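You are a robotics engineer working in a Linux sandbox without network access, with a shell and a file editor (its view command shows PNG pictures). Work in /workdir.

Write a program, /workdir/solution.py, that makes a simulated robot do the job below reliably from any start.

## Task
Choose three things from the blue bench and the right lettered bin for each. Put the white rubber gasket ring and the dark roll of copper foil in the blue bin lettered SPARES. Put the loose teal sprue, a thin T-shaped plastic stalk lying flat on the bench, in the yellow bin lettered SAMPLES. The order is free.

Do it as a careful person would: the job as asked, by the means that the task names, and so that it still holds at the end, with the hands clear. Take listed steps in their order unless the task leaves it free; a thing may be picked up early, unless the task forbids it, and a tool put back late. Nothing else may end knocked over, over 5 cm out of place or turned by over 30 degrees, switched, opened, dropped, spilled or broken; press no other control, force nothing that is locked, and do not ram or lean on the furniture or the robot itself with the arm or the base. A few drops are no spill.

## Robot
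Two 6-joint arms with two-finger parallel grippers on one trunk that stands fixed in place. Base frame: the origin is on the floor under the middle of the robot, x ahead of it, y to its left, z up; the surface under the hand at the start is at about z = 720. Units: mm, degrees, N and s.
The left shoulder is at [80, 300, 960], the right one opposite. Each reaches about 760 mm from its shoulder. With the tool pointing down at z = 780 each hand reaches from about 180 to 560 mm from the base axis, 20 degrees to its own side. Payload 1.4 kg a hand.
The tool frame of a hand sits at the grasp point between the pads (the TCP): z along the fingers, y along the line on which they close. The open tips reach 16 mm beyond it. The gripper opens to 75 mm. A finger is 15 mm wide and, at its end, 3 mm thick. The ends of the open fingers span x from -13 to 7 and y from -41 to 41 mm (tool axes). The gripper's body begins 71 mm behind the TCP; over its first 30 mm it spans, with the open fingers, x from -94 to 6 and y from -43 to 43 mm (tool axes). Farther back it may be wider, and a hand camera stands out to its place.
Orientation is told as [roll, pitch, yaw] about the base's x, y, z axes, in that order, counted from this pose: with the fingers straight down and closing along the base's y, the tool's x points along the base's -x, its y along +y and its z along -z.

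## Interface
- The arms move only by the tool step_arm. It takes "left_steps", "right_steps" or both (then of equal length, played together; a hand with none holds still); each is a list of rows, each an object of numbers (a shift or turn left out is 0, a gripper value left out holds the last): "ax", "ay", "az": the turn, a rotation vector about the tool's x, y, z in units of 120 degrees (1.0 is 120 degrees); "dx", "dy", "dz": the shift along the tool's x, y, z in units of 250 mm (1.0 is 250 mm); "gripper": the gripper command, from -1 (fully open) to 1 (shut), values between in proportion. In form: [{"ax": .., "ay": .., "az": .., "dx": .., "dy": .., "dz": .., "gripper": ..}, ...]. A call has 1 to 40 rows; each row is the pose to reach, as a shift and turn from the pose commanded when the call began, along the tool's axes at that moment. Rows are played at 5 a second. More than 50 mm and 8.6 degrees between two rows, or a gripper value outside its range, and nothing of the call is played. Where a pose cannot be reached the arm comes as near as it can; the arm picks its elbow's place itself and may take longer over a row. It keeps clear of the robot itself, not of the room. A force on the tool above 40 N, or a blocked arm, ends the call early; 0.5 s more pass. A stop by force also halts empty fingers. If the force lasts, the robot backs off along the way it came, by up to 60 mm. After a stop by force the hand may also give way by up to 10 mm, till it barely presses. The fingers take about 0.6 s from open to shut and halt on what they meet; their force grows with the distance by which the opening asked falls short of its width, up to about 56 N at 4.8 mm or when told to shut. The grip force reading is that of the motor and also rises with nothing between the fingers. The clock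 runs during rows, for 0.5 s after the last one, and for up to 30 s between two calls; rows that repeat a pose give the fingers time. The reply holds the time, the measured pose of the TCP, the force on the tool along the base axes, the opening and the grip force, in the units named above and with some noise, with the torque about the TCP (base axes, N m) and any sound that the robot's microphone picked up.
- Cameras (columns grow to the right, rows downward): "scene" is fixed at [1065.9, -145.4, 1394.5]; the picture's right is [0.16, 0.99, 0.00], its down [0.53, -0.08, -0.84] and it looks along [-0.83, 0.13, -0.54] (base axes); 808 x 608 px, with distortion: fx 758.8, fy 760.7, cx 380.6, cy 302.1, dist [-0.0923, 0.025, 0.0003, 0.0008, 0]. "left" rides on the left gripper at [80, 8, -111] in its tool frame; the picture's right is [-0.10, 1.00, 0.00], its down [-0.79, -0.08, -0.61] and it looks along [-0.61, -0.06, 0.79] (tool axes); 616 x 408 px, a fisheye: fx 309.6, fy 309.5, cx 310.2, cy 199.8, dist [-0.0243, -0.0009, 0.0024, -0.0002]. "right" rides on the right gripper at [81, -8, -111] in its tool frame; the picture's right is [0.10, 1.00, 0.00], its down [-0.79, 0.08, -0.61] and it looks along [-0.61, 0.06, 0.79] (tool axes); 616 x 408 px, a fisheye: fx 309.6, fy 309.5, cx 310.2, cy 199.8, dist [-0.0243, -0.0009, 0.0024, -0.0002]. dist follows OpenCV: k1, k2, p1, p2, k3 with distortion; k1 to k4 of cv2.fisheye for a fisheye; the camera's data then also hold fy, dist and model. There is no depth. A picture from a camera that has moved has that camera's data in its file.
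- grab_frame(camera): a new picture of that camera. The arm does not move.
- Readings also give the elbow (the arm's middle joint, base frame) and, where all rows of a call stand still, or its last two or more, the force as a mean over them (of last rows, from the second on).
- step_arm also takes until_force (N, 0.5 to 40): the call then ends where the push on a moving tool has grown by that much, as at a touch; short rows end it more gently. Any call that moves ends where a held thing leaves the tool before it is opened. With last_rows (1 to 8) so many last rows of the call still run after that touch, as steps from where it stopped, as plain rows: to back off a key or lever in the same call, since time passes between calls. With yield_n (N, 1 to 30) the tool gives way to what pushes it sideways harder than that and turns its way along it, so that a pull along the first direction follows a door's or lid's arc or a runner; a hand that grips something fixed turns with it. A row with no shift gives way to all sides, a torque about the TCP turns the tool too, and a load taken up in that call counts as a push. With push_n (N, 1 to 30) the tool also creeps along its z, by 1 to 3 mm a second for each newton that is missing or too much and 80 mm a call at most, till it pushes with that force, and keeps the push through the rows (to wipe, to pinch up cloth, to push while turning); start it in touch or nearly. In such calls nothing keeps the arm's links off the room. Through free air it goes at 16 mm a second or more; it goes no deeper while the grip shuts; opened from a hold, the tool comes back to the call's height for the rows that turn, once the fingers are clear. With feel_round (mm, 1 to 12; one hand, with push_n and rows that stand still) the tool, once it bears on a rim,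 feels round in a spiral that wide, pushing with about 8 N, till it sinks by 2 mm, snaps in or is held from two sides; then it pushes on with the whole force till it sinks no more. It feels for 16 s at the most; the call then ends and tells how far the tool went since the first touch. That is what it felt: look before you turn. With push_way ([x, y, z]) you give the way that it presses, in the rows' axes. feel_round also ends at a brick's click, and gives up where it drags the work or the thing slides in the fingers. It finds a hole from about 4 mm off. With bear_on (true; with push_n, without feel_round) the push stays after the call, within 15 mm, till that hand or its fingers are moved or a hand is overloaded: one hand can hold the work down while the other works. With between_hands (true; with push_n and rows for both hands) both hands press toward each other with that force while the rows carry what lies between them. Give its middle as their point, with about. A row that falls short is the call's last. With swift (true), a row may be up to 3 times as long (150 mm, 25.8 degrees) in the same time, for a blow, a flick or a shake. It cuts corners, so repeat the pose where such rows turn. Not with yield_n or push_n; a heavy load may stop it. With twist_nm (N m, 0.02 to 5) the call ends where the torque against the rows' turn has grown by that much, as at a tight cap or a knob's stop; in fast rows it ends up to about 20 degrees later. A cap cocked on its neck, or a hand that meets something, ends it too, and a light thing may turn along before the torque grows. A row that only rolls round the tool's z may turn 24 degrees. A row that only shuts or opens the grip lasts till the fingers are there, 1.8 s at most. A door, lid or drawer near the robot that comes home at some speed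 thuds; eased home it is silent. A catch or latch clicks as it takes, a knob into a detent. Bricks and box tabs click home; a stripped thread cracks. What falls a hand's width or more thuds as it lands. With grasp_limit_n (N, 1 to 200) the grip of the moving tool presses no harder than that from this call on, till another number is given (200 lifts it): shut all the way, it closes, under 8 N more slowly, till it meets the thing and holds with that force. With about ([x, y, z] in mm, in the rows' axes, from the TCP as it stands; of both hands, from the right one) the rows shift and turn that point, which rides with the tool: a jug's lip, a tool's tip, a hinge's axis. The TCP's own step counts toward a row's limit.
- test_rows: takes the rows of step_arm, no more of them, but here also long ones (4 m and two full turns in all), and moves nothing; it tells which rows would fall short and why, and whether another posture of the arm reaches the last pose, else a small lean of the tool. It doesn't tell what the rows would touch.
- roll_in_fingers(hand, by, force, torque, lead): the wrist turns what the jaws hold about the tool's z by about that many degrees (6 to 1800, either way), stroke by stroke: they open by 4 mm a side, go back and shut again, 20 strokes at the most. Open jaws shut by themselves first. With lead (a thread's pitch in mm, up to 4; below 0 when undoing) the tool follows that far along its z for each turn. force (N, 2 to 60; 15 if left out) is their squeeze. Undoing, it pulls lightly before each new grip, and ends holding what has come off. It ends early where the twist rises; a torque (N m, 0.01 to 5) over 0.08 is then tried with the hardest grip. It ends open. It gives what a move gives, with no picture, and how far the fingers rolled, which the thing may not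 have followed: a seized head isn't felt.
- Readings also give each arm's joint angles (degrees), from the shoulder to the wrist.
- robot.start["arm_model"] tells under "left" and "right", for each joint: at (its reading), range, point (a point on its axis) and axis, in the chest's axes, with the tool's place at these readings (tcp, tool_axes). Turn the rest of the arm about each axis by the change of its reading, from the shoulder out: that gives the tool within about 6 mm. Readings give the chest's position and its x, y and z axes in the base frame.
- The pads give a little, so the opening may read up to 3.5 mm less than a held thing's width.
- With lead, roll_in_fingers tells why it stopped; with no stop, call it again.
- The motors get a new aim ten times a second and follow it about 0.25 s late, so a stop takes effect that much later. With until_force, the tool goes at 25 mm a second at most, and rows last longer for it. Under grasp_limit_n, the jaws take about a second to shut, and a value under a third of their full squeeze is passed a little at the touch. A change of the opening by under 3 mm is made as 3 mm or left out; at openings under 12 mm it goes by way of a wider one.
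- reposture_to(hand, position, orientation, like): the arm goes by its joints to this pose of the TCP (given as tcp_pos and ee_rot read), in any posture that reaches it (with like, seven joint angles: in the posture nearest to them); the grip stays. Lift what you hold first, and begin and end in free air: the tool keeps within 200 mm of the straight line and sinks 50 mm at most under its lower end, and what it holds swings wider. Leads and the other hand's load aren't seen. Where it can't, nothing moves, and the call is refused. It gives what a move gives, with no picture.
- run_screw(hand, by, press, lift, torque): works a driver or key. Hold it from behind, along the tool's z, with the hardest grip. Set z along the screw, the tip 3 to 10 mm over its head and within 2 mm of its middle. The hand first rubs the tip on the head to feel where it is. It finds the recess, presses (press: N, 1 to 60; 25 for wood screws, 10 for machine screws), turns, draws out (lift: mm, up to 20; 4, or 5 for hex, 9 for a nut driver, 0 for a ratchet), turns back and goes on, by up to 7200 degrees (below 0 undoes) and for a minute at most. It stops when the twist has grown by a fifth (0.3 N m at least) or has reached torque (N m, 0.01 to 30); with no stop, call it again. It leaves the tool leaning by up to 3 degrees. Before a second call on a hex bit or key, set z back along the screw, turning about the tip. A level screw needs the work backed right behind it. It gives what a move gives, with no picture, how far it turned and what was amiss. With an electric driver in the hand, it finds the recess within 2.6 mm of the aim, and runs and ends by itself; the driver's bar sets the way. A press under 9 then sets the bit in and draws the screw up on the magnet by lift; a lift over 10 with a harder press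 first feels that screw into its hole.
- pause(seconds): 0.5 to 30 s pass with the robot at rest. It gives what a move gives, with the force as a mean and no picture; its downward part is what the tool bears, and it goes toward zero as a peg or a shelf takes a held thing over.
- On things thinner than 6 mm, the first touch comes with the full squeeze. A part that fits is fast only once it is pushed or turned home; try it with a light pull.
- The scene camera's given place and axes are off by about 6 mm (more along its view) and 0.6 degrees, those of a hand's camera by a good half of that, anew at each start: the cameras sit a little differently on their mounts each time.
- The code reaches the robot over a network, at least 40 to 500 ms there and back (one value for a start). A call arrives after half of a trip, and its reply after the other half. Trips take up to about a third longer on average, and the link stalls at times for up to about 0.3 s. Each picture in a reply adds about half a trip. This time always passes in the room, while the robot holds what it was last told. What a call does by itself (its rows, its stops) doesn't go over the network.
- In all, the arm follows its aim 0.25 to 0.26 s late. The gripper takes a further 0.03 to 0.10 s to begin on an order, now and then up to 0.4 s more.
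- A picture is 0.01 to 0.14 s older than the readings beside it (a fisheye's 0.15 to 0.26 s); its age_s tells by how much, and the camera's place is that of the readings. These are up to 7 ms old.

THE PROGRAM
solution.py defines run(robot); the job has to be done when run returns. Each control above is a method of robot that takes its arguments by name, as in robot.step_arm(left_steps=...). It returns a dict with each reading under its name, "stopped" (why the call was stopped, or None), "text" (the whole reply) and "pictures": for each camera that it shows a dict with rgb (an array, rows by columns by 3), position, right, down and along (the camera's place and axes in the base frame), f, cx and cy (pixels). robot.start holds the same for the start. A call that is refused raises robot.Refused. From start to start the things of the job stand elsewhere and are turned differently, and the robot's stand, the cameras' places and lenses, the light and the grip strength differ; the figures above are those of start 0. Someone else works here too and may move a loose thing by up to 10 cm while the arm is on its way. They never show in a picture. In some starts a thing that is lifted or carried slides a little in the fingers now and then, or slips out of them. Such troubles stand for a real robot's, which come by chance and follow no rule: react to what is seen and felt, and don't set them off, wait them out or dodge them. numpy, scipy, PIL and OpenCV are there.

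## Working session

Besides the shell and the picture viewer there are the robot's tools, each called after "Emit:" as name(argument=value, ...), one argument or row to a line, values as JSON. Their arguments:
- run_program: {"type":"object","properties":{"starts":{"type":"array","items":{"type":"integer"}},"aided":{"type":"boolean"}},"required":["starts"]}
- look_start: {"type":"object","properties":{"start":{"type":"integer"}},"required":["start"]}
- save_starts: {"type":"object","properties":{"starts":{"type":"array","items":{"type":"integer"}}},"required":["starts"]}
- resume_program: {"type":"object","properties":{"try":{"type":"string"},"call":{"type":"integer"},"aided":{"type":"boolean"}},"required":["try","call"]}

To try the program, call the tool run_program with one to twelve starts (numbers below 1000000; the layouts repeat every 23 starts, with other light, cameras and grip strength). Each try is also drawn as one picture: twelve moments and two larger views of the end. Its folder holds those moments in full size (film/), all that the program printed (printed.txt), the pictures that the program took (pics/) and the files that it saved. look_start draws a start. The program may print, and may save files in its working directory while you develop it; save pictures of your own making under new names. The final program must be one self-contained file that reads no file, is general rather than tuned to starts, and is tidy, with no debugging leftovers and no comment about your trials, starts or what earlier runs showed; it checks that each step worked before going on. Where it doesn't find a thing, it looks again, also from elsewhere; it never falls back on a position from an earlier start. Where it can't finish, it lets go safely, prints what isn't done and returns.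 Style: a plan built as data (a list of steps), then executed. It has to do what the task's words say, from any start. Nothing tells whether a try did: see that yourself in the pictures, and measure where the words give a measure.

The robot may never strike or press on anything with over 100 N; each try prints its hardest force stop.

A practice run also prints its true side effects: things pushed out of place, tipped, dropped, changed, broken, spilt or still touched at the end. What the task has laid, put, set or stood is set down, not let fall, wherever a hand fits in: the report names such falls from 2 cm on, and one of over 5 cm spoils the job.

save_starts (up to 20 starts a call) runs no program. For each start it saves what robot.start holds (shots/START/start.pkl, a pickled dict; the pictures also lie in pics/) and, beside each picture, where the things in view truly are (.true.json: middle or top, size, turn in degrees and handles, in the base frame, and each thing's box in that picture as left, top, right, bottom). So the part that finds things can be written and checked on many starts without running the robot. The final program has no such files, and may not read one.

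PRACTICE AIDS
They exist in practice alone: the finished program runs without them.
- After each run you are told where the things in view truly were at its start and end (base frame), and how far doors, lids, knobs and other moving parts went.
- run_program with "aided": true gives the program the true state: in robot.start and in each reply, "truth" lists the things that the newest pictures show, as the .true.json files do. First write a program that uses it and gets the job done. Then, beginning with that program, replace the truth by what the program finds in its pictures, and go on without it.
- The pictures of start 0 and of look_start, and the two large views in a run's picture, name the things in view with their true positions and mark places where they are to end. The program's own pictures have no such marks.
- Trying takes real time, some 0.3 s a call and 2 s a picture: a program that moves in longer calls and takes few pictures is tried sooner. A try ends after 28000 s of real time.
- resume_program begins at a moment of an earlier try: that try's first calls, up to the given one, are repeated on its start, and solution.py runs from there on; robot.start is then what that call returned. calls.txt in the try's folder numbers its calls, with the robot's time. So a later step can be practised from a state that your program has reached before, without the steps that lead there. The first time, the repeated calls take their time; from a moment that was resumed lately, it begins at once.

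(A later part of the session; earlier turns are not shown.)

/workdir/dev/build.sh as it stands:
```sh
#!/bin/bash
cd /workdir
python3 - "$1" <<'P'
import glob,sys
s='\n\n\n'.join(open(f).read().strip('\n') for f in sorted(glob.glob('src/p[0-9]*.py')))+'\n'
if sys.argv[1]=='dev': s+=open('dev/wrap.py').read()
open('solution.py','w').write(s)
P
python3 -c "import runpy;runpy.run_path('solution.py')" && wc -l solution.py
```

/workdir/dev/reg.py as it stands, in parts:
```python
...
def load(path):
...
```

```bash
cd /workdir && cat src/p5* src/p6*
```

```text
# ---------------------------------------------------------------- moving the arms

NO_LOAD = np.empty((0, 3))
SINKING, LEVEL_MOVE, RISING = 0.0, 4.0, 17.0  # how far joint friction holds a hand back, in mm


def filled_in(poses, stride):
    """The rows that lead through the poses, from the first on, in steps of at most stride."""
    rows = []
    for start, end in zip(poses, poses[1:]):
        step = difference(end, start)
        count = int(max(np.linalg.norm(step[:3]) / stride, np.linalg.norm(step[3:]) / 0.12)) + 1
        rows += [nudged(start, *np.split(step * (k + 1) / count, 2)) for k in range(count)]
    return rows


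def lookout(hand, azimuth, radius=255, height=1010, yaw=0):
    """A pose high over the bench; the angles are in degrees, toward the hand's own side."""
    side = np.radians(1 if hand == "left" else -1)
    position = ARM_BASE[hand] * [1, 1, 0] + [radius * np.cos(side * azimuth), radius * np.sin(side * azimuth), height]
    return within_reach(hand, frame(position, side * (azimuth + yaw) * Z) @ DOWN)


class Arms:
    """Moves the hands to true poses, through what the matched views tell of the arms' errors."""

    def __init__(self, robot):
        self.robot, self.reading = robot, robot.start
        self.commands = {hand: self.read(hand) for hand in HANDS}
        self.mounts = {hand: frame(CAMERA) for hand in HANDS}
        self.loads = {hand: NO_LOAD for hand in HANDS}
        self.drags = {hand: LEVEL_MOVE for hand in HANDS}
        self.fixes = []

    def read(self, hand):
        return read_pose(self.reading, hand)

    def gap(self, hand):
        return self.reading[f"{hand}_gripper_width"]

    def squeeze(self, hand):
        return self.reading[f"{hand}_grip_force"]

    def corrected(self, hand, poses, at, sign):
        """The poses with the errors that the arm has at others added or taken off."""
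        mount = self.mounts[hand]
        errors = expected_errors([Sight(hand, pose, pose @ mount) for pose in at], self.fixes)[0].reshape(-1, 6)
        return nudged(poses @ mount, *np.hsplit(sign * errors, 2)) @ np.linalg.inv(mount)

    def pose(self, hand):
        read = self.read(hand)[None]
        return self.corrected(hand, read, read, 1)[0]

    def as_read(self, hand, poses):
        """What the arm reads when it is truly at the poses."""
        return self.corrected(hand, poses, self.corrected(hand, poses, poses, -1), -1)

    def lag(self, hand):
        return difference(self.commands[hand], self.read(hand))

    def aims(self, hand, path, drag):
        """The commands for a path as read: ahead of it by the arm's lag, and by the change of its drag."""
        outward = unit((self.read(hand)[:3, 3] - ARM_BASE[hand]) * [1, 1, 0])
        give = np.r_[Z + outward / 3, 0.0016 * np.cross(outward, Z)]
        lag = self.lag(hand) + (drag - self.drags[hand]) * give
        self.drags[hand] = drag
        return nudged(path, *np.split(lag, 2))

    def play(self, commands, gap=None, **options):
        """Run the hands through lists of commanded poses. Returns why the call was stopped, if it was."""
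        count, steps = max(map(len, commands.values())) + 1, {}
        grip = {} if gap is None else {"gripper": 1 - 2 * gap / FULL_GAP}
        for hand, poses in commands.items():
            local = np.linalg.inv(self.commands[hand]) @ [poses[min(k, len(poses) - 1)] for k in range(count)]
            rows = np.c_[local[:, :3, 3] / 250, turn_of(local) / np.radians(120)].tolist()
            steps[f"{hand}_steps"] = [dict(zip(("dx", "dy", "dz", "ax", "ay", "az"), row), **grip) for row in rows]
        lags = {hand: self.lag(hand) for hand in commands}
        self.reading = self.robot.step_arm(**steps, **options)
        cut_short = self.reading["stopped"] or "push_n" in options or "out of reach" in self.reading["text"]
        for hand, poses in commands.items():
            self.commands[hand] = nudged(self.read(hand), *np.split(lags[hand], 2)) if cut_short else poses[-1]
        return self.reading["stopped"]

    def grip(self, hand, gap, force=200):
        """Open or shut the fingers on the spot."""
        self.play({hand: [self.commands[hand]] * (3 if gap > 12 else 7)}, gap, grasp_limit_n=force)

    def follow(self, hand, poses, stride=15):
        """Go up or down through true poses."""
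        path = self.as_read(hand, np.array(poses))
        aims = self.aims(hand, path, RISING if path[-1, 2, 3] > self.read(hand)[2, 3] else SINKING)
        if self.play({hand: filled_in([self.commands[hand], *aims], stride)}):
            raise Trouble(f"the {hand} hand was {self.reading['stopped']}")

    def descend(self, hand, poses):
        """Go down through true poses in short stages, each of which makes good the miss of the last."""
        for start in range(-(len(poses) % 2), len(poses), 2):
            stage = poses[max(start, 0):start + 2]
            self.follow(hand, stage, 8)
            if self.miss(hand, stage[-1]) > 22 or self.reading[f"{hand}_ft_force"][2] > 9:
                raise Trouble(f"something is in the way of the {hand} hand")

    def miss(self, hand, pose):
        """How far the fingertips or the hand's body are from where the pose puts them."""
        error = difference(self.pose(hand), pose)
        return max(np.linalg.norm(error[:3]), 100 * np.linalg.norm(error[3:]))

    def rise(self, hand):
        """Go straight up to travel height."""
        for _ in range(2):
            way = way_up(hand, nudged(self.pose(hand), 8 * Z), self.loads[hand])
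            if len(way) > 1:
                self.follow(hand, way[1:])

    def travel(self, goals, gap=None):
        """Take hands up to travel height, then by their joints to their goals."""
        commands = {}
        for hand in goals:
            self.rise(hand)
        for hand, goal in goals.items():
            start, self.drags[hand] = self.commands[hand], LEVEL_MOVE
            end = within_reach(hand, nudged(self.as_read(hand, goal[None])[0], max(self.lag(hand)[2], 0) * Z))
            joints = np.linspace(arm_joints(hand, start)[0], arm_joints(hand, end)[0], 7)
            commands[hand] = filled_in([start, *arm_frames(hand, joints)[-1][1:-1], end], 36)
        if self.play(commands, gap):
            raise Trouble(f"a move was {self.reading['stopped']}")

    def press_down(self, hand):
        """Creep straight down until the hand bears lightly on what is below."""
        down = (-self.pose(hand)[2, :3]).tolist()
        for _ in range(15):
            height = self.read(hand)[2, 3]
            self.play({hand: [self.commands[hand]] * 8}, push_n=2, push_way=down)
            if height - self.read(hand)[2, 3] < 12:
                return


# ---------------------------------------------------------------- the job

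ATTEMPTS = 7
PARKED = {hand: lookout(hand, 20) for hand in HANDS}
SURVEY = [{hand: lookout(hand, 10) for hand in HANDS},
          {hand: lookout(hand, -35, yaw=20) for hand in HANDS},
          {"left": lookout("left", 45), "right": lookout("right", 35, yaw=-25)},
          {"left": lookout("left", 15, 400, 940, -75), "right": lookout("right", -30, 400, 940, 75)},
          {"left": lookout("left", -30, 400, 940, 75), "right": lookout("right", 15, 400, 940, -75)}]
FURTHER_LOOKOUTS = [(hand, lookout(hand, azimuth, radius, height, yaw))
                    for azimuth, radius, height, yaw in ((-35, 380, 960, 0), (0, 380, 960, 0), (-15, 255, 1010, -30),
                                                         (40, 350, 970, 0), (-60, 330, 980, 30))
                    for hand in HANDS]

Hold = namedtuple("Hold", "hand thing grip")


class Moved(Trouble):
    """Something is no longer where it was seen."""


class Job:
    """The steps of the plan, and what is known about the bench."""

    def __init__(self, robot):
        self.robot, self.arms = robot, Arms(robot)
        self.bins = [Bin(SAMPLES, "yellow"), Bin(SPARES, "blue")]
        self.things = {thing.name: thing for thing in self.bins + [Roll(ROLL), Ring(RING), Sprue(SPRUE)]}
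        self.references, self.paint, self.area = [], None, None
        self.hold, self.doubts = None, Counter()

    def others(self, thing=None):
        return [other for other in self.things.values() if other is not thing and other.seat is not None]

    def blockers(self, thing):
        return [other for other in self.others(thing) if other.top > BENCH + 30]

    # ---- seeing

    def picture(self, camera):
        return View(camera, self.robot.grab_frame(camera=camera)["pictures"][camera], self.arms.reading)

    def look(self, camera):
        """A new view with its true pose."""
        view = self.picture(camera)
        for hand, load in self.arms.loads.items():
            if len(load):
                view.free[view.outline(transform(self.arms.read(hand), load), 8)] = 0
        if camera == "scene":
            view.pose, view.matched = self.references[0].pose, True
            return view
        view.read = view.tool @ self.arms.mounts[camera]
        register(view, self.references, self.arms.fixes, self.others())
        if view.matched:
            self.arms.fixes.append(Fix(view.sight, view.pose))
        return view

    def recheck(self, thing, views):
        """Bring a thing's seat up to date. Returns whether the views show it."""
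        blockers, near = self.blockers(thing), Sighting(0, 0, None)
        if thing.seat is not None:
            near = refine(thing, views, thing.seat, blockers)
        if merit(near) < thing.plain + 0.15:
            elsewhere = search(thing, views, blockers, [] if thing in self.bins else self.known_bins(), self.area)
            if merit_unexpected(elsewhere) > max(merit(near) + 0.1, thing.plain):
                thing.seat = elsewhere.seat
                return True
        if merit(near) >= thing.plain:
            thing.seat = near.seat
        return merit(near) >= thing.plain

    def known_bins(self):
        return [container for container in self.bins if container.seat is not None]

    def watch(self, things, views):
        """Raise Moved if the views show that some of the things have clearly been moved."""
        moved, views = [], [view for view in views if view.matched]
        for thing in things:
            before, score = thing.seat, sighting_at(thing, views, thing.seat, self.blockers(thing)).score
            self.recheck(thing, views)
            gain = sighting_at(thing, views, thing.seat, self.blockers(thing)).score - score
            if thing.shift_from(before) > 15 and gain > 0.15:
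                moved.append(thing.name)
            else:
                thing.seat = before
        if moved:
            raise Moved(f"the {' and the '.join(moved)} moved")

    def locate(self, thing):
        """Look for a thing whose seat is not known, from one place after another."""
        if thing.seat is not None:
            return
        self.arms.travel(PARKED)
        views = [self.look(camera) for camera in ("scene", *HANDS)]
        stations = [self.over(container) for container in self.known_bins()] + FURTHER_LOOKOUTS
        while not self.recheck(thing, views) and not self.recheck(thing, views[-1:]):
            if not stations:
                raise Trouble(f"the {thing.name} is nowhere to be seen")
            hand, pose = stations.pop(0)
            self.bring(hand, pose)
            views.append(self.look(hand))

    @staticmethod
    def over(container):
        """The nearer hand, and its pose for looking into a bin."""
        hand = nearer_hand(container.seat)
        x, y = (container.seat[:3, 3] - ARM_BASE[hand])[:2]
        azimuth = np.degrees(np.arctan2(y, x)) * (1 if hand == "left" else -1)
        return hand, lookout(hand, azimuth, np.clip(np.hypot(x, y) + 30, 300, 500), 930)

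    # ---- handling

    def bring(self, hand, pose, gap=None):
        """Take one hand to a pose, with the other one parked."""
        for other in HANDS:
            if other != hand and self.arms.miss(other, PARKED[other]) > 40:
                self.arms.travel({other: PARKED[other]})
        self.arms.travel({hand: pose}, gap)

    def bin_seats(self, thing, container):
        """The seats in a bin and their costs, leaving room for what is still to go there."""
        obstacles = self.others(thing)
        seats, costs = seats_in(container, thing, obstacles)
        for step in PLAN:
            follower = self.things.get(step.thing)
            if (step.action, step.bin) == ("stow", container.name) and follower in obstacles \
                    and not container.holds(follower.seat[:3, 3]):
                extra = cost_to_follower(thing, seats, follower, container, obstacles)
                costs = costs + extra - extra.min(initial=np.inf)
        return seats, costs

    def choose(self, thing, container, best_way):
        """The best way into the bin or, if that is awkward, to a better place on the bench."""
        way = best_way(*self.bin_seats(thing, container))
        if way.cost > 80:
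            seats, costs = seats_on_bench(thing, container.seat, self.paint, self.others(thing))
            way = min(way, best_way(seats, costs + 25 + DETOUR), key=lambda option: option.cost)
        if not np.isfinite(way.cost):
            raise Trouble(f"no hand can take the {thing.name} to the {container.name}")
        return way

    def choose_transfer(self, thing, container):
        return self.choose(thing, container, lambda seats, costs: best_transfer(
            thing, seats, costs, self.others(thing), self.doubts))

    def choose_place(self, container):
        hand, thing, grip = self.hold
        return self.choose(thing, container, lambda seats, costs: best_column(
            hand, thing, grip, seats, costs, self.others(thing), True))

    def aim(self, thing, view, seat):
        """The seat, corrected to where a hand's view shows the thing. Raises Moved if it has left."""
        sighting = refine(thing, [view], thing.seat, self.blockers(thing))
        if merit(sighting) >= thing.plain + 0.15:
            thing.seat = sighting.seat
        elif sighting.seen < 0.4 or sighting.score > 0.25:
            self.watch([thing], [view, self.look("scene")])
        elif not self.recheck(thing, [view, self.look("scene")]):
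            thing.seat = None
            raise Moved(f"the {thing.name} is not where it was")
        if thing.shift_from(seat) > 20:
            raise Moved(f"the {thing.name} moved")
        return frame(thing.seat[:3, 3], turn_of(seat if thing.round else thing.seat))

    def holding(self):
        """Whether the fingers still press on something as wide as what they took."""
        if self.hold is None:
            return False
        hand, (least, most) = self.hold.hand, self.hold.thing.held_gaps
        return least <= self.arms.gap(hand) <= most and self.arms.squeeze(hand) > 2.5

    def check_grip(self):
        if not self.holding():
            raise Trouble(f"the {self.hold.thing.name} is not in the fingers")

    def pick(self, thing, transfer):
        """Take the thing, correcting the aim on the way down, and lift it."""
        arms, hand, grip = self.arms, transfer.hand, thing.grips[transfer.grip]
        column, hover = np.linalg.inv(transfer.pick.seat) @ transfer.pick.poses, hover_level(thing, grip)
        self.bring(hand, transfer.pick.poses[-1], thing.gap)
        view = self.look(hand)
        self.watch(self.blockers(thing), [view, self.look("scene")])
        seat = self.aim(thing, view, transfer.pick.seat)
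        arms.descend(hand, seat @ column[-2:hover - 1:-1])
        seat = self.aim(thing, self.look(hand), seat)
        if thing.flat:
            arms.descend(hand, seat @ [*column[hover - 1:0:-1], nudged(column[0], 5 * Z)])
            arms.press_down(hand)
            self.aim(thing, self.look(hand), seat)
            if thing.shift_from(seat) > 9:
                raise Moved(f"the {thing.name} is not between the fingers")
        else:
            arms.descend(hand, seat @ column[hover - 1:hover - 3:-1])
            seat = self.aim(thing, self.look(hand), seat)
            for pose in column[hover - 3::-1]:
                arms.descend(hand, [seat @ pose])
        grip = grip._replace(pose=nudged(grip.pose, (arms.pose(hand) - seat @ grip.pose)[2, 3] * Z))
        self.hold, thing.seat = Hold(hand, thing, grip), None
        for gap in thing.pinches:
            arms.grip(hand, gap, thing.squeeze)
            if arms.squeeze(hand) > 6:
                break
        self.check_grip()
        arms.loads[hand] = load_points(thing, grip)
        arms.follow(hand, seat @ column[1:])
        self.check_grip()

    def release(self):
        hand, thing, _ = self.hold
        self.arms.grip(hand, thing.gap)
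        self.arms.loads[hand], self.hold = NO_LOAD, None

    def set_down(self):
        """Lower the held thing until it rests, and open the fingers without dragging them over the floor."""
        hand = self.hold.hand
        self.arms.press_down(hand)
        if self.hold.thing.flat:
            self.arms.follow(hand, [nudged(self.arms.pose(hand), 2 * Z)])
        self.release()

    def place(self, column):
        """Carry the held thing to the top of a column, set it down at its foot and see it there."""
        arms, (hand, thing, grip) = self.arms, self.hold
        poses = nudged(column.poses, (column.seat @ grip.pose - column.poses[0])[2, 3] * Z)
        hover = hover_level(thing, grip)
        self.bring(hand, poses[-1])
        self.check_grip()
        self.watch(self.known_bins(), [self.look(hand), self.look("scene")])
        arms.descend(hand, poses[-2:0:-1])
        self.check_grip()
        self.set_down()
        thing.seat = column.seat
        arms.follow(hand, poses[1:hover + 1], 12)
        sighting = refine(thing, [self.look(hand)], thing.seat, self.blockers(thing))
        arms.follow(hand, poses[hover + 1:])
        if merit(sighting) >= thing.plain:
            thing.seat = sighting.seat
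        elif not self.recheck(thing, [self.look(hand), self.look("scene")]):
            thing.seat = None

    def back_off(self):
        """After trouble, open fingers that have lost their thing and take the hands up."""
        if self.hold and not self.holding():
            self.release()
        for hand in HANDS:
            self.arms.rise(hand)

    def let_go(self):
        """Set down whatever is still held, on bare bench or else right below the hand."""
        self.back_off()
        if self.hold:
            hand, thing, grip = self.hold
            obstacles = self.others(thing)
            seats, costs = seats_on_bench(thing, self.arms.pose(hand), self.paint, obstacles)
            column = best_column(hand, thing, grip, seats, costs, obstacles, True)
            if np.isfinite(column.cost):
                with contextlib.suppress(Trouble):
                    self.place(column)
        if self.hold:
            self.set_down()
            self.back_off()

    # ---- the steps

    def survey(self):
        """Look over the bench with both hands, calibrate the arms and find everything."""
        views = []
        for poses in SURVEY:
            self.arms.travel(poses, gap=0)
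            views += [self.picture(hand) for hand in HANDS]
        self.references = [self.picture("scene")]
        self.references[0].flatten([])
        for hand in HANDS:
            own = [view for view in views if view.camera == hand]
            self.arms.mounts[hand] = frame(mount_shift(own)) @ np.linalg.inv(own[0].tool) @ own[0].read
            for view in own:
                view.read = view.tool @ self.arms.mounts[hand]
        for view in 2 * (views[2:] + views[:2]):
            if not view.matched:
                register(view, self.references, [], [])
                if view.matched:
                    self.references.append(view)
        register_together(self.references)
        self.arms.fixes = [Fix(view.sight, view.pose) for view in self.references[1:]]
        self.paint = paint_share(self.references)
        self.area = bench_area(self.paint)
        for thing in self.things.values():
            self.recheck(thing, self.references)
        for view in self.references:
            view.flatten(self.others())
            view.maps.clear()

    def stowed(self, thing, container):
        if self.hold:
            return False
        for needed in (*self.bins, thing):
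            self.locate(needed)
        return container.holds(thing.seat[:3, 3])

    def stow(self, thing, container):
        """Take a thing to its bin, until it is seen there."""
        self.doubts.clear()
        for _ in range(ATTEMPTS):
            if self.stowed(thing, container):
                return
            transfer = None if self.hold else self.choose_transfer(thing, container)
            column = transfer.place if transfer else self.choose_place(container)
            try:
                if transfer:
                    self.pick(thing, transfer)
                self.place(column)
            except Trouble as trouble:
                print(f"Trying again, as {trouble}")
                if transfer and not isinstance(trouble, Moved):
                    self.doubts[transfer.hand, transfer.grip] += 5
                self.back_off()
        if not self.stowed(thing, container):
            raise Trouble("too many attempts")

    def confirm(self, thing, container):
        """Look into the bin once more, and fetch the thing again if it is not there."""
        hand, pose = self.over(container)
        self.bring(hand, pose, 0)
        views = [self.look(hand), self.look("scene")]
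        if thing.seat is not None and not self.recheck(thing, views) \
                and sighting_at(thing, views, thing.seat, self.blockers(thing)).seen > 0.5:
            thing.seat = None
        self.stow(thing, container)

    def withdraw(self):
        self.arms.travel(PARKED, FULL_GAP)


def run(robot):
    job = Job(robot)
    for step in PLAN:
        try:
            getattr(job, step.action)(*(job.things[name] for name in step[1:] if name))
        except (Trouble, robot.Refused) as trouble:
            print(f"Not done: {' '.join(filter(None, step))}: {trouble}")
            job.let_go()
```

```bash
cd /workdir && cat dev/wrap.py; cat dev/show.sh dev/brief.sh dev/ed.py dev/pic.py; ls runs | tail -30; free -m; nproc
```

```text
# ---- development wrapper
import sys as _sys, time as _time, pickle as _pickle, traceback as _tb
_run = run
_log = []
_out = None
np.set_printoptions(precision=1, suppress=True, linewidth=220)
cv2.setNumThreads(0)
def _say(*a): print(*a, file=_out, flush=True)
def _seat(s): return None if s is None else np.r_[s[:3, 3], np.degrees(np.arctan2(s[1, 0], s[0, 0]))]
class _Spy:
    def __init__(s, robot): s._r = robot; s.start = robot.start; s.Refused = robot.Refused; s.truth = {}
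    def __getattr__(s, name):
        def call(**k):
            r = getattr(s._r, name)(**k); _log.append((name, k, r))
            for t in r.get('truth', []):
                o = s.truth.get(t['name'])
                if o and np.linalg.norm(np.subtract(o['centre'], t['centre'])) > (1.1 if 'bin' in t['name'] else 3): _say('      TRUTH', t['name'], t['centre'], t.get('yaw'), t.get('tilt'))
                s.truth[t['name']] = t
            return r
        return call
def _trace(cls, name, after):
    f = getattr(cls, name)
    def g(self, *a, **k):
        r = f(self, *a, **k); after(self, r, *a, **k); return r
    setattr(cls, name, g)
def _play(s, r, paths, gap=None, **o):
    for h, p in paths.items():
        R = s.reading
        _say(f"{len(_log):3d} {R['time_s']:5.1f} {h[0]} n{len(p):2d} at{s.pose(h)[:3,3]} lag{difference(s.commands[h], s.read(h))*[1,1,1,57,57,57]} F{R[h+'_ft_force']} w{R[h+'_gripper_width']} g{R[h+'_grip_force']} {gap if gap is not None else ''} {[k for k in o] or ''} {r or ''}")
_trace(Arms, 'play', _play)
_trace(Arms, 'follow', lambda s, r, h, p, *a, **o: _say(f"        miss {difference(s.pose(h), p[-1])*[1,1,1,57,57,57]}"))
_register = register
def register(view, refs, known, things):
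    m = expected_errors([view.sight], known)[0]; _register(view, refs, known, things)
    tool = view.pose @ np.linalg.inv(view.read) @ view.tool; exp = nudged(view.read, m[:3], m[3:]) @ np.linalg.inv(view.read) @ view.tool
    c = expected_errors([view.sight], known)[1]; d = difference(view.pose, view.read) - m
    _say(f"{len(_log):3d}   view {view.camera} {'ok' if view.matched else 'UNMATCHED'} surprise at tcp {difference(tool, exp)*[1,1,1,57,57,57]} chi {d @ np.linalg.solve(c, d):.0f}")
_refine, _search, _depth = refine, search, [0]
def refine(t, views, seat, b):
    r = _refine(t, views, seat, b)
    if not _depth[0]: _say(f"      refine {t.name} {[v.camera[0] for v in views]} {r.score:.2f}/{r.seen:.2f} {_seat(r.seat)} shift {_seat(r.seat)-_seat(seat)}")
    return r
def search(t, views, *a):
    _depth[0] = 1; r = _search(t, views, *a); _depth[0] = 0
    _say(f"      search {t.name} {len(views)} {r.score:.2f}/{r.seen:.2f} {_seat(r.seat)}"); return r
def _chosen(s, t, thing, c):
    g = thing.grips[t.grip].pose
    _say(f"   PLAN {thing.name} {t.hand} cost {t.cost:.0f} lean {-np.degrees(np.arcsin(g[2,0])):.0f} tilt {np.degrees(np.arcsin(g[2,1])):.0f} from {t.pick.poses[0][:3,3]} to {t.place.poses[0][:3,3]} seat {_seat(t.place.seat)}")
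_trace(Job, 'choose_transfer', _chosen)
def _surveyed(s, r):
    T = s.robot.truth
    for n, k in ((SAMPLES, 'sample bin'), (SPARES, 'spares bin'), (ROLL, ROLL), (RING, RING), (SPRUE, 'plastic sprue')):
        t = s.things[n]
        if k in T and t.seat is not None:
            _say('   SURVEY', n, _seat(t.seat)[:2] - T[k]['centre'][:2], '' if t.round else round((_seat(t.seat)[3] - T[k]['yaw'] - 90 + 180) % 360 - 180, 1))
_trace(Job, 'survey', _surveyed)
def run(robot):
    global _out
    _out = open('out.txt', 'w'); t0 = _time.process_time(); real = _sys.stdout
    class Tee:
        def write(s, x): real.write(x); _out.write(x)
        def flush(s): pass
    _sys.stdout = Tee(); _log.append(('start', None, robot.start))
    try: _run(_Spy(robot))
    except Exception: _tb.print_exc(file=_sys.stdout)
    _say('cpu', _time.process_time() - t0, 'MB', __import__('resource').getrusage(0).ru_maxrss // 1024); _sys.stdout = real
    _pickle.dump(_log, open('log.pkl', 'wb'))
#!/bin/bash
# show.sh start : compact trace of the latest run of that start
f=$(ls -d /workdir/runs/*_start$1 | tail -1)/out.txt
sed -E 's/  */ /g; s/\[ /\[/g; s/roll of copper foil/roll/g; s/gasket ring/ring/g' $f | awk '/^ miss/{printf " %s",$0;next}{printf "\n%s",$0}' | sed -E "s/\['grasp_limit_n'\]//; s/\['push_n', 'push_way'\]/PUSH/"
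#!/bin/bash
# brief.sh start pattern [before] [after]
/workdir/dev/show.sh $1 | grep -v -E "refine (SAMPLES|SPARES)" | cut -c1-190 | grep -B${3:-8} -A${4:-3} -E "$2"
def sub(f,a,b):
    f=f if '/' in f else __import__('glob').glob(f'/workdir/src/{f}*.py')[0]
    s=open(f).read();assert s.count(a)==1,(f,a,s.count(a));open(f,'w').write(s.replace(a,b))
def between(f,a,b,new):
    f=__import__('glob').glob(f'/workdir/src/{f}*.py')[0]
    s=open(f).read();i=s.index(a);j=s.index(b,i+1) if b else len(s);open(f,'w').write(s[:i]+new+s[j:])
# pic.py start call [call...] : sheet of the pictures taken at those calls in the latest run of that start
import pickle,glob,sys,numpy as np,cv2
d=sorted(glob.glob(f'/workdir/runs/*_start{sys.argv[1]}'))[-1]
L=pickle.load(open(d+'/log.pkl','rb'))
ims=[]
for n in sys.argv[2:]:
    for cam,p in L[int(n)-1][2]['pictures'].items():
        im=cv2.resize(np.ascontiguousarray(p['rgb'][...,::-1]),(616,408),interpolation=cv2.INTER_AREA)
        cv2.putText(im,f'{n} {cam}',(5,18),0,.6,(0,255,255),2); ims.append(im)
k=2 if len(ims)<=4 else 3
while len(ims)%k: ims.append(0*ims[0])
cv2.imwrite('/workdir/view/a.png',np.vstack([np.hstack(ims[i:i+k]) for i in range(0,len(ims),k)]))
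006_start201
007_start202
007_start203
007_start204
007_start205
007_start206
007_start207
007_start208
007_start209
008_start210
008_start211
008_start212
008_start213
008_start214
008_start215
008_start216
008_start217
008_start218
008_start219
008_start220
008_start221
009_start212
009_start213
009_start217
009_start218
009_start219
009_start220
009_start221
009_start222
009_start223
               total        used        free      shared  buff/cache   available
Mem:            3984         320        3395          13         490        3663
Swap:              0           0           0
2
```

```bash
cd /workdir && dev/build.sh dev && df -h /workdir | tail -1 && du -sh runs
```

```text
1469 solution.py
/dev/vda        252G  3.5G   78G   5% /
1.9G	runs
```

Emit:
run_program(
  starts=[212,221],
  aided=true,
)

```text
start 212: the program ran to its end; ended at 240 s after 109 calls; force stops 0; side effects: none; picture: runs/010_start212/film.png
truly, at the start (base frame, mm): gasket ring middle [405.0, 315.0, 723.0]; spares bin middle [474.0, 152.0, 782.0], turned 62.0 degrees; roll of copper foil middle [535.0, -66.0, 762.0], turned 9.0 degrees; plastic sprue middle [389.0, -117.0, 723.0], turned -90.0 degrees; sample bin middle [479.0, -333.0, 782.0], turned 144.0 degrees; gasket pick middle [657.0, -302.0, 728.0], turned -86.0 degrees; white rag middle [645.0, -88.0, 724.0], its own corners [[658.0, -6.0, 728.0], [702.0, -151.0, 722.0], [618.0, -160.0, 724.0], [583.0, -38.0, 723.0]], 91% lying open; gasket tray middle [715.0, -530.0, 731.0], turned -90.0 degrees
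truly, at the end (base frame, mm): gasket ring middle [423.0, 159.0, 727.0]; spares bin middle [474.0, 152.0, 782.0], turned 62.0 degrees; roll of copper foil middle [515.0, 150.0, 766.0], turned 100.0 degrees; plastic sprue middle [466.0, -340.0, 727.0], turned -37.0 degrees; sample bin middle [479.0, -333.0, 782.0], turned 144.0 degrees
truly, parts that move: power switch of the foil press turns from 0 (shut) to 90 (open) degrees: 90 at the start, 90 to 90 on the way, 90 at the end; heat switch of the foil press turns from 0 (shut) to 90 (open) degrees: 90 at the start, 90 to 90 on the way, 90 at the end; heated die of the foil press slides from 0 (shut) to 56 (open) mm: -0 at the start, -0 to -0 on the way, -0 at the end; dwell switch of the foil press turns from 0 (shut) to 90 (open) degrees: 0 at the start, 0 to 0 on the way, 0 at the end

start 221: the program ran to its end; ended at 467 s after 178 calls; force stops 0; side effects: ring on the floor; picture: runs/010_start221/film.png
truly, at the start (base frame, mm): gasket ring middle [405.0, 315.0, 723.0]; spares bin middle [565.0, 170.0, 782.0], turned 76.0 degrees; roll of copper foil middle [527.0, -70.0, 762.0], turned 165.0 degrees; plastic sprue middle [389.0, -117.0, 723.0], turned -90.0 degrees; sample bin middle [446.0, -326.0, 782.0], turned -70.0 degrees; gasket pick middle [657.0, -302.0, 728.0], turned -86.0 degrees; white rag middle [645.0, -88.0, 724.0], its own corners [[658.0, -6.0, 728.0], [702.0, -151.0, 722.0], [618.0, -160.0, 724.0], [583.0, -38.0, 723.0]], 91% lying open; gasket tray middle [715.0, -530.0, 731.0], turned -90.0 degrees
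truly, at the end (base frame, mm): gasket ring middle [467.0, 468.0, 8.0]; spares bin middle [565.0, 170.0, 782.0], turned 76.0 degrees; roll of copper foil middle [557.0, 183.0, 766.0], turned -89.0 degrees; plastic sprue middle [432.0, -331.0, 727.0], turned -71.0 degrees; sample bin middle [446.0, -326.0, 782.0], turned -71.0 degrees
truly, parts that move: heat switch of the foil press turns from 0 (shut) to 90 (open) degrees: 90 at the start, 90 to 90 on the way, 90 at the end; power switch of the foil press turns from 0 (shut) to 90 (open) degrees: 90 at the start, 90 to 90 on the way, 90 at the end; heated die of the foil press slides from 0 (shut) to 56 (open) mm: -0 at the start, -0 to -0 on the way, -0 at the end
Trying again, as a move was stopped in row 6 (left hand): the held thing left the tool; the commanded pose is now the measured one
Not done: stow gasket ring SPARES bin: the gasket ring is nowhere to be seen
Not done: confirm gasket ring SPARES bin: the gasket ring is nowhere to be seen
```

```bash
cd /workdir && dev/show.sh 221 | cut -c1-200 | head -90
```

```text
 2 1.4 r n 3 at[399. -300.5 919.5] lag[2.6 0.3 5.8 0.1 -0.8 -0.1] F[-0.4, 1.3, -2.0] w75.0 g0.0   miss [1.7 -0.3 7.2 -0.1 -0.4 0.1]
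 3 3.5 l n 6 at[310.1 344.6 1006.5] lag[1. -0.3 3.5 -0.1 -0.7 -0. ] F[-0.5, -0.2, -2.1] w0.0 g39.9 0 
 3 3.5 r n 6 at[314. -344.7 1015.3] lag[-2.9 0.4 0.5 0.2 0.2 -0.2] F[3.4, -0.6, 0.9] w0.0 g40.1 0 
 6 6.0 l n 6 at[267.5 153.7 1011.3] lag[1.4 0. 2.2 -0.2 -0.7 0.1] F[-0.9, -0.4, -2.4] w0.0 g39.9 0 
 6 6.0 r n 6 at[270.4 -152.6 1013. ] lag[-1.5 -1.1 -2.5 -0.7 0.9 -0.2] F[-0.1, -0.9, 1.4] w0.0 g40.4 0 
 9 9.8 l n12 at[239. 478.1 1012.4] lag[1.3 2.2 -0.2 -0.2 -0.1 -0.3] F[-1.8, -2.3, -1.5] w0.0 g39.9 0 
 9 9.8 r n12 at[267.8 -446. 1011.5] lag[1.1 -0.3 -1.5 0.4 -0.1 -0.1] F[-0.3, 1.3, -0.8] w0.0 g40.4 0 
 12 14.8 l n18 at[444.9 403.7 942.5] lag[1.5 -0.2 -2.5 0.2 0.1 -0.4] F[-9.2, -1.7, -3.2] w0.0 g40.4 0 
 12 14.8 r n13 at[404.1 -102.5 942.8] lag[2.3 2.5 -2.8 -0.1 0.1 -0.2] F[-3.4, -2.0, -2.4] w0.0 g39.8 0 
 15 19.7 l n18 at[405.6 101.2 941.9] lag[0.8 -1.2 -1.9 0.1 0.1 0. ] F[-2.7, 2.2, -0.2] w0.0 g39.9 0 
 15 19.7 r n18 at[446.1 -402. 941.2] lag[0.3 -1.5 -1.2 0.2 0.1 0.1] F[-0.4, 0.4, 0.2] w0.0 g40.3 0 
 18 view left ok surprise at tcp [15.3 -13.5 2.3 -0.5 -3.3 1. ] chi 15
 18 view right ok surprise at tcp [14.3 -6.9 8.5 2.1 -0.5 -0.7] chi 34
 18 view left ok surprise at tcp [8.4 3.6 2.2 2. -1.6 0.9] chi 3
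 18 view right ok surprise at tcp [18.6 -13.1 7.2 1. -2.5 -0.6] chi 51
 18 view left ok surprise at tcp [13.7 -3. 2. 0.7 -3.1 1.2] chi 4
 18 view right ok surprise at tcp [17.8 -5.7 7.6 1.8 -1.2 -0.9] chi 22
 18 view left ok surprise at tcp [18.6 -10.4 3.8 0. -2.9 1.1] chi 22
 18 view right ok surprise at tcp [18.3 -13.2 8.3 1.4 -1.5 -0.6] chi 59
 18 view left ok surprise at tcp [15.4 -4.5 2.7 1.3 -2.7 0.9] chi 10
 18 view right ok surprise at tcp [17.7 -9.6 8. 1.5 -2. -0.5] chi 42
 search SAMPLES bin 11 0.74/6.38 [453.2 -327.1 720. 18.7]
 search SPARES bin 11 0.60/6.71 [574.7 168.6 720. 165.3]
 search roll 11 0.80/6.23 [535.3 -69.9 720. 0. ]
 search ring 11 0.97/7.00 [416.4 316.6 720. 0. ]
 search sprue 11 0.86/8.04 [399.6 -117.2 720. -0.2]
 SURVEY SAMPLES bin [7.2 -1.1] -1.3
 SURVEY SPARES bin [9.7 -1.4] -0.7
 SURVEY roll [8.3 0.1] 
 SURVEY ring [11.4 1.6] 
 SURVEY sprue [10.6 -0.2] -0.2
 PLAN ring left cost 52 lean 30 tilt 0 from [401. 342.5 735.9] to [627.1 164.2 739.9] seat [627.7 134. 724. -14.7]
 19 53.7 r n12 at[302.5 -386.7 1010. ] lag[-2.9 -0.5 0.1 -0. 0.4 -0.3] F[3.0, 0.5, 1.2] w0.0 g39.8 
 20 57.0 l n12 at[402.6 340.8 896.2] lag[-1.6 1.6 -0.4 0.2 -0.5 -0.1] F[3.6, -0.1, 1.1] w26.0 g0.1 26.0 
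 21 view left ok surprise at tcp [-1. -1.2 -0.3 -0.2 0. -0.1] chi 1
 refine SAMPLES bin ['l', 's'] 0.70/1.00 [453.7 -326.5 720. 18.5] shift [0.6 0.5 0. -0.2]
 refine SPARES bin ['l', 's'] 0.61/2.00 [576.3 170.5 720. 165.3] shift [1.5 2. 0. 0. ]
 refine roll ['l', 's'] 0.86/1.00 [536.3 -69.6 720. 0. ] shift [1. 0.3 0. 0. ]
 refine ring ['l'] 1.00/0.53 [417.2 315.8 720. 0. ] shift [0.8 -0.8 0. 0. ]
 23 60.1 l n 7 at[400.8 342.8 855.7] lag[-1.9 0.4 -4.2 0.2 0.2 -0.3] F[0.3, -0.7, 1.0] w26.0 g0.0   miss [-1. 1.1 -0.1 -0.1 -0.3 0.1]
 24 62.2 l n 6 at[401.5 342.2 815. ] lag[-1.7 -0.2 -3.4 0.2 0.2 -0. ] F[-0.4, -0.7, 1.4] w26.0 g0.1   miss [-0.3 0.6 -0.8 0. -0. -0.2]
 25 64.3 l n 6 at[401.7 341.9 775.8] lag[-1.7 -0.4 -3.3 0.1 0.3 0.3] F[1.2, -0.5, 2.4] w26.0 g0.2   miss [-0. 0.3 -0.1 0.1 -0. -0.3]
 26 view left ok surprise at tcp [-0.2 -0.1 0.9 -0. -0. -0.1] chi 1
 refine ring ['l'] 0.98/1.00 [418.6 315. 720. 0. ] shift [1.4 -0.8 0. 0. ]
 27 66.7 l n 5 at[402.2 340.2 739.2] lag[-0.7 0.2 -1.7 0.2 0.3 -0. ] F[-1.6, -0.5, 2.0] w26.0 g0.1   miss [-0.9 -0.7 -1.6 -0.1 -0. 0.3]
 28 69.2 l n 8 at[401.8 340.4 737.3] lag[-0.7 0.2 -1.7 0.2 0.3 -0. ] F[-3.0, 1.6, 7.2] w26.0 g0.0 PUSH 
 29 view left ok surprise at tcp [0.1 -0.3 0.6 -0. -0.1 -0.1] chi 1
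 refine ring ['l'] 0.95/0.72 [420.4 314.8 720. 0. ] shift [1.8 -0.2 0. 0. ]
 30 73.0 l n 7 at[405.6 340.6 738. ] lag[-4.5 -0.2 -1.8 -0.2 1.2 0. ] F[-0.7, 0.4, 2.9] w4.0 g5.1 4.2  
 31 74.9 l n 7 at[406.2 340.7 738.1] lag[-4.5 -0.2 -1.8 -0.2 1.2 0. ] F[-0.2, -0.2, -0.2] w4.4 g3.0 3.2  stopped in row 3 (left hand): the held thing left the tool; the commanded pose is now the measu
 32 76.5 l n 7 at[406.9 340.9 738.6] lag[-4.5 -0.2 -1.8 -0.2 1.2 0. ] F[2.7, 0.5, -2.1] w2.8 g5.0 2.2  stopped in row 3 (left hand): the held thing left the tool; the commanded pose is now the measure
 TRUTH ring [403.0, 318.0, 874.0] None None
 33 80.7 l n17 at[402.6 339.5 906.8] lag[1.5 1.9 4.4 -0.1 0.6 -0.2] F[0.3, -0.1, -2.4] w3.0 g6.0   miss [-0.5 -1.4 11. 0.1 -0.9 0.2]
 TRUTH ring [524.0, 268.0, 898.0] None None
 34 82.9 l n12 at[530.1 282.4 939.6] lag[1.5 1.9 4.4 -0.1 0.6 -0.2] F[0.2, -0.3, 0.0] w2.2 g1.7 stopped in row 6 (left hand): the held thing left the tool; the commanded pose is now the measured one
Trying again, as a move was stopped in row 6 (left hand): the held thing left the tool; the commanded pose is now the measured one
 TRUTH ring [524.0, 281.0, 897.0] None None
 35 84.6 l n 3 at[530.1 282.8 939.5] lag[1.5 1.6 4.5 -0.1 0.6 -0.2] F[0.2, 0.4, 0.2] w26.4 g0.1 26.0  
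 TRUTH ring [281.0, 379.0, 966.0] None None
 36 87.9 l n12 at[299.9 385.4 1008.6] lag[-0.3 1.7 6.9 -0.2 0.6 -0.4] F[1.6, 0.5, 1.5] w26.4 g0.0 
 36 87.9 r n 6 at[302. -386.6 1010. ] lag[-2.4 -0.6 0.1 -0.1 0.2 -0.3] F[-0.3, 0.1, -0.3] w0.0 g40.1 
 38 view left ok surprise at tcp [-0.1 0.5 0. 0.1 0. 0. ] chi 0
 39 view right ok surprise at tcp [0.3 0.3 0.2 0.1 -0.1 0. ] chi 1
 search ring 3 0.15/2.00 [394.9 -144.2 720. 0. ]
 search ring 1 0.15/1.00 [396.5 -144.2 720. 0. ]
 40 93.9 r n 9 at[482.3 -329.4 933.8] lag[0.7 0.3 -3.7 -0.3 0.1 -0.1] F[-5.9, -0.4, -1.9] w0.0 g39.5 
 41 view right ok surprise at tcp [0.1 -1. 0.4 0.1 0.1 -0.2] chi 2
 search ring 4 0.18/2.62 [393.6 -144.2 720. 0. ]
 search ring 1 0.07/1.00 [672.2 -130.8 720. 0. ]
 42 99.0 r n 9 at[305.5 -386.4 1009.6] lag[-5.9 -0.9 0.5 -0.1 0.3 -0.5] F[3.9, -1.2, 1.3] w0.0 g39.3 
 TRUTH ring [525.0, 174.0, 892.0] None None
 43 102.3 l n12 at[539.5 175.1 935.7] lag[4.9 1.2 1.4 -0.1 0.2 -0. ] F[-7.6, 3.5, -1.4] w26.4 g0.0 
 44 view left ok surprise at tcp [-0.7 0.2 -0.9 0.2 0.2 0.1] chi 0
 search ring 5 0.17/2.91 [393.8 -144.1 720. 0. ]
 search ring 1 0.13/1.00 [648.3 -47.6 720. 0. ]
 TRUTH ring [350.0, 84.0, 910.0] None None
 45 107.3 l n 6 at[371. 79.6 951.9] lag[0.3 2.3 10. -0.3 0.3 -0. ] F[3.5, -2.0, 1.5] w26.4 g0.1 
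 46 view left ok surprise at tcp [1. 0.4 -0.9 0.2 -0.2 0.1] chi 2
 search ring 6 0.15/3.91 [392. -144.2 720. 0. ]
 search ring 1 0.23/0.91 [355.8 -737.8 720. 0. ]
 TRUTH ring [281.0, 379.0, 971.0] None None
 47 113.8 l n12 at[299.9 385.3 1014.2] lag[-0.4 1.9 6.9 -0.5 0.4 -0.2] F[5.4, 1.1, 2.0] w26.4 g0.0 
 48 117.1 r n12 at[371.6 -81.3 963.8] lag[-0.4 -0.8 -3.3 -0.4 0.3 -0.4] F[-5.2, -3.4, -1.8] w0.0 g40.7 
 49 view right ok surprise at tcp [0.9 -1. -0.8 -0.2 -0. -0. ] chi 1
 search ring 7 0.16/4.91 [392.7 -144.4 720. 0. ]
 search ring 1 0.17/1.00 [394.2 -145. 720. 0. ]
 50 125.2 r n12 at[304.5 -387.5 1009.4] lag[-4.9 0.2 0.6 0.1 0. -0.4] F[2.7, -0.8, 0.5] w0.0 g40.3 
 TRUTH ring [413.0, 294.0, 923.0] None None
 51 127.3 l n 6 at[434.8 297.1 964.4] lag[5.4 2.8 3.4 -0.2 0.7 0.1] F[-6.7, 1.1, -2.4] w26.4 g0.0 
```

```bash
cd /workdir && python3 dev/pic.py 221 26 29 38 44 && cat runs/010_start221/calls.txt | sed -n 27,37p | cut -c1-300; python3 - <<'P'
import pickle
L=pickle.load(open('/workdir/runs/010_start221/log.pkl','rb'))
for n in range(27,37):
    name,k,r=L[n-1]
    print(n,name,[ (t['centre'],t.get('size'),t.get('tilt'),{a:b for a,b in t.items() if a not in('name','centre','size','tilt','box','boxes')}) for t in r.get('truth',[]) if t['name']=='gasket ring'])
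print(L[30][2]['text'])
P
```

```text
27 69.2 s step_arm
28 69.3 s grab_frame
29 73.0 s step_arm
30 74.9 s step_arm
31 76.5 s step_arm
32 80.7 s step_arm
33 82.9 s step_arm
34 84.6 s step_arm
35 87.9 s step_arm
36 88.1 s grab_frame
37 88.3 s grab_frame
27 step_arm [([405.0, 315.0, 723.0], None, None, {'corners': [[434.0, 328.0, 723.0], [392.0, 344.0, 724.0], [376.0, 302.0, 723.0], [418.0, 286.0, 723.0]], 'top_z': 727.0})]
28 step_arm [([405.0, 315.0, 723.0], None, None, {'corners': [[434.0, 328.0, 723.0], [392.0, 344.0, 724.0], [376.0, 302.0, 723.0], [418.0, 286.0, 723.0]], 'top_z': 727.0})]
29 grab_frame [([405.0, 315.0, 723.0], None, None, {'corners': [[434.0, 328.0, 723.0], [392.0, 344.0, 724.0], [376.0, 302.0, 723.0], [418.0, 286.0, 723.0]], 'top_z': 727.0})]
30 step_arm [([406.0, 314.0, 724.0], None, None, {'corners': [[433.0, 298.0, 724.0], [420.0, 343.0, 723.0], [379.0, 330.0, 723.0], [389.0, 287.0, 724.0]], 'top_z': 727.0})]
31 step_arm [([405.0, 313.0, 723.0], None, None, {'corners': [[433.0, 298.0, 724.0], [421.0, 341.0, 723.0], [377.0, 327.0, 723.0], [390.0, 285.0, 724.0]], 'top_z': 727.0})]
32 step_arm [([408.0, 313.0, 723.0], None, None, {'corners': [[435.0, 297.0, 724.0], [422.0, 342.0, 723.0], [380.0, 329.0, 723.0], [392.0, 285.0, 724.0]], 'top_z': 728.0})]
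33 step_arm [([403.0, 318.0, 874.0], None, None, {'corners': [[429.0, 307.0, 859.0], [421.0, 342.0, 882.0], [376.0, 328.0, 888.0], [388.0, 292.0, 865.0]], 'top_z': 895.0})]
34 step_arm [([524.0, 268.0, 898.0], None, None, {'corners': [[552.0, 262.0, 887.0], [548.0, 282.0, 910.0], [496.0, 274.0, 909.0], [500.0, 253.0, 887.0]], 'top_z': 927.0})]
35 step_arm [([524.0, 281.0, 897.0], None, None, {'corners': [[553.0, 280.0, 887.0], [547.0, 296.0, 909.0], [495.0, 283.0, 906.0], [500.0, 266.0, 884.0]], 'top_z': 926.0})]
36 step_arm [([281.0, 379.0, 966.0], None, None, {'corners': [[306.0, 394.0, 959.0], [297.0, 403.0, 973.0], [257.0, 368.0, 981.0], [265.0, 354.0, 959.0]], 'top_z': 997.0})]
time_s: 74.9
left_tcp_pos: [394.7, 338.8, 731.2]
left_ee_rot: [-0.1, -27.9, 14.6]
left_ft_force: [-0.2, -0.2, -0.2]
left_mean force: [-2.02, 0.14, 3.25]
left_wrist_torque: [0.02, -0.02, -0.03]
left_gripper_width: 4.4
left_grip_force: 3.0
left_joint angles: [-5.6, 29.6, 0.0, 137.4, -14.6, 94.1, 7.9]
left_elbow: [210.1, 315.0, 1190.0]
right_tcp_pos: [295.2, -387.1, 1003.9]
right_ee_rot: [-1.6, 0.3, -18.3]
right_ft_force: [0.6, 0.1, -0.3]
right_mean force: [0.88, 0.19, 0.18]
right_wrist_torque: [0.0, -0.07, 0.01]
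right_gripper_width: 0.0
right_grip_force: 39.8
right_joint angles: [-19.1, 5.4, 0.0, 93.6, 81.3, 91.6, -0.8]
right_elbow: [102.1, -315.0, 1223.0]
left joints allow a turn about the tool's z of: [130.0, -110.0]
chest position: [-0.1, -0.1, 960.1]
chest axes: [[1.0, 0.0, 0.0], [0.0, 1.0, 0.0], [0.0, 0.0, 1.0]]
stopped in row 3 (left hand): the held thing left the tool; the commanded pose is now the measured one
```

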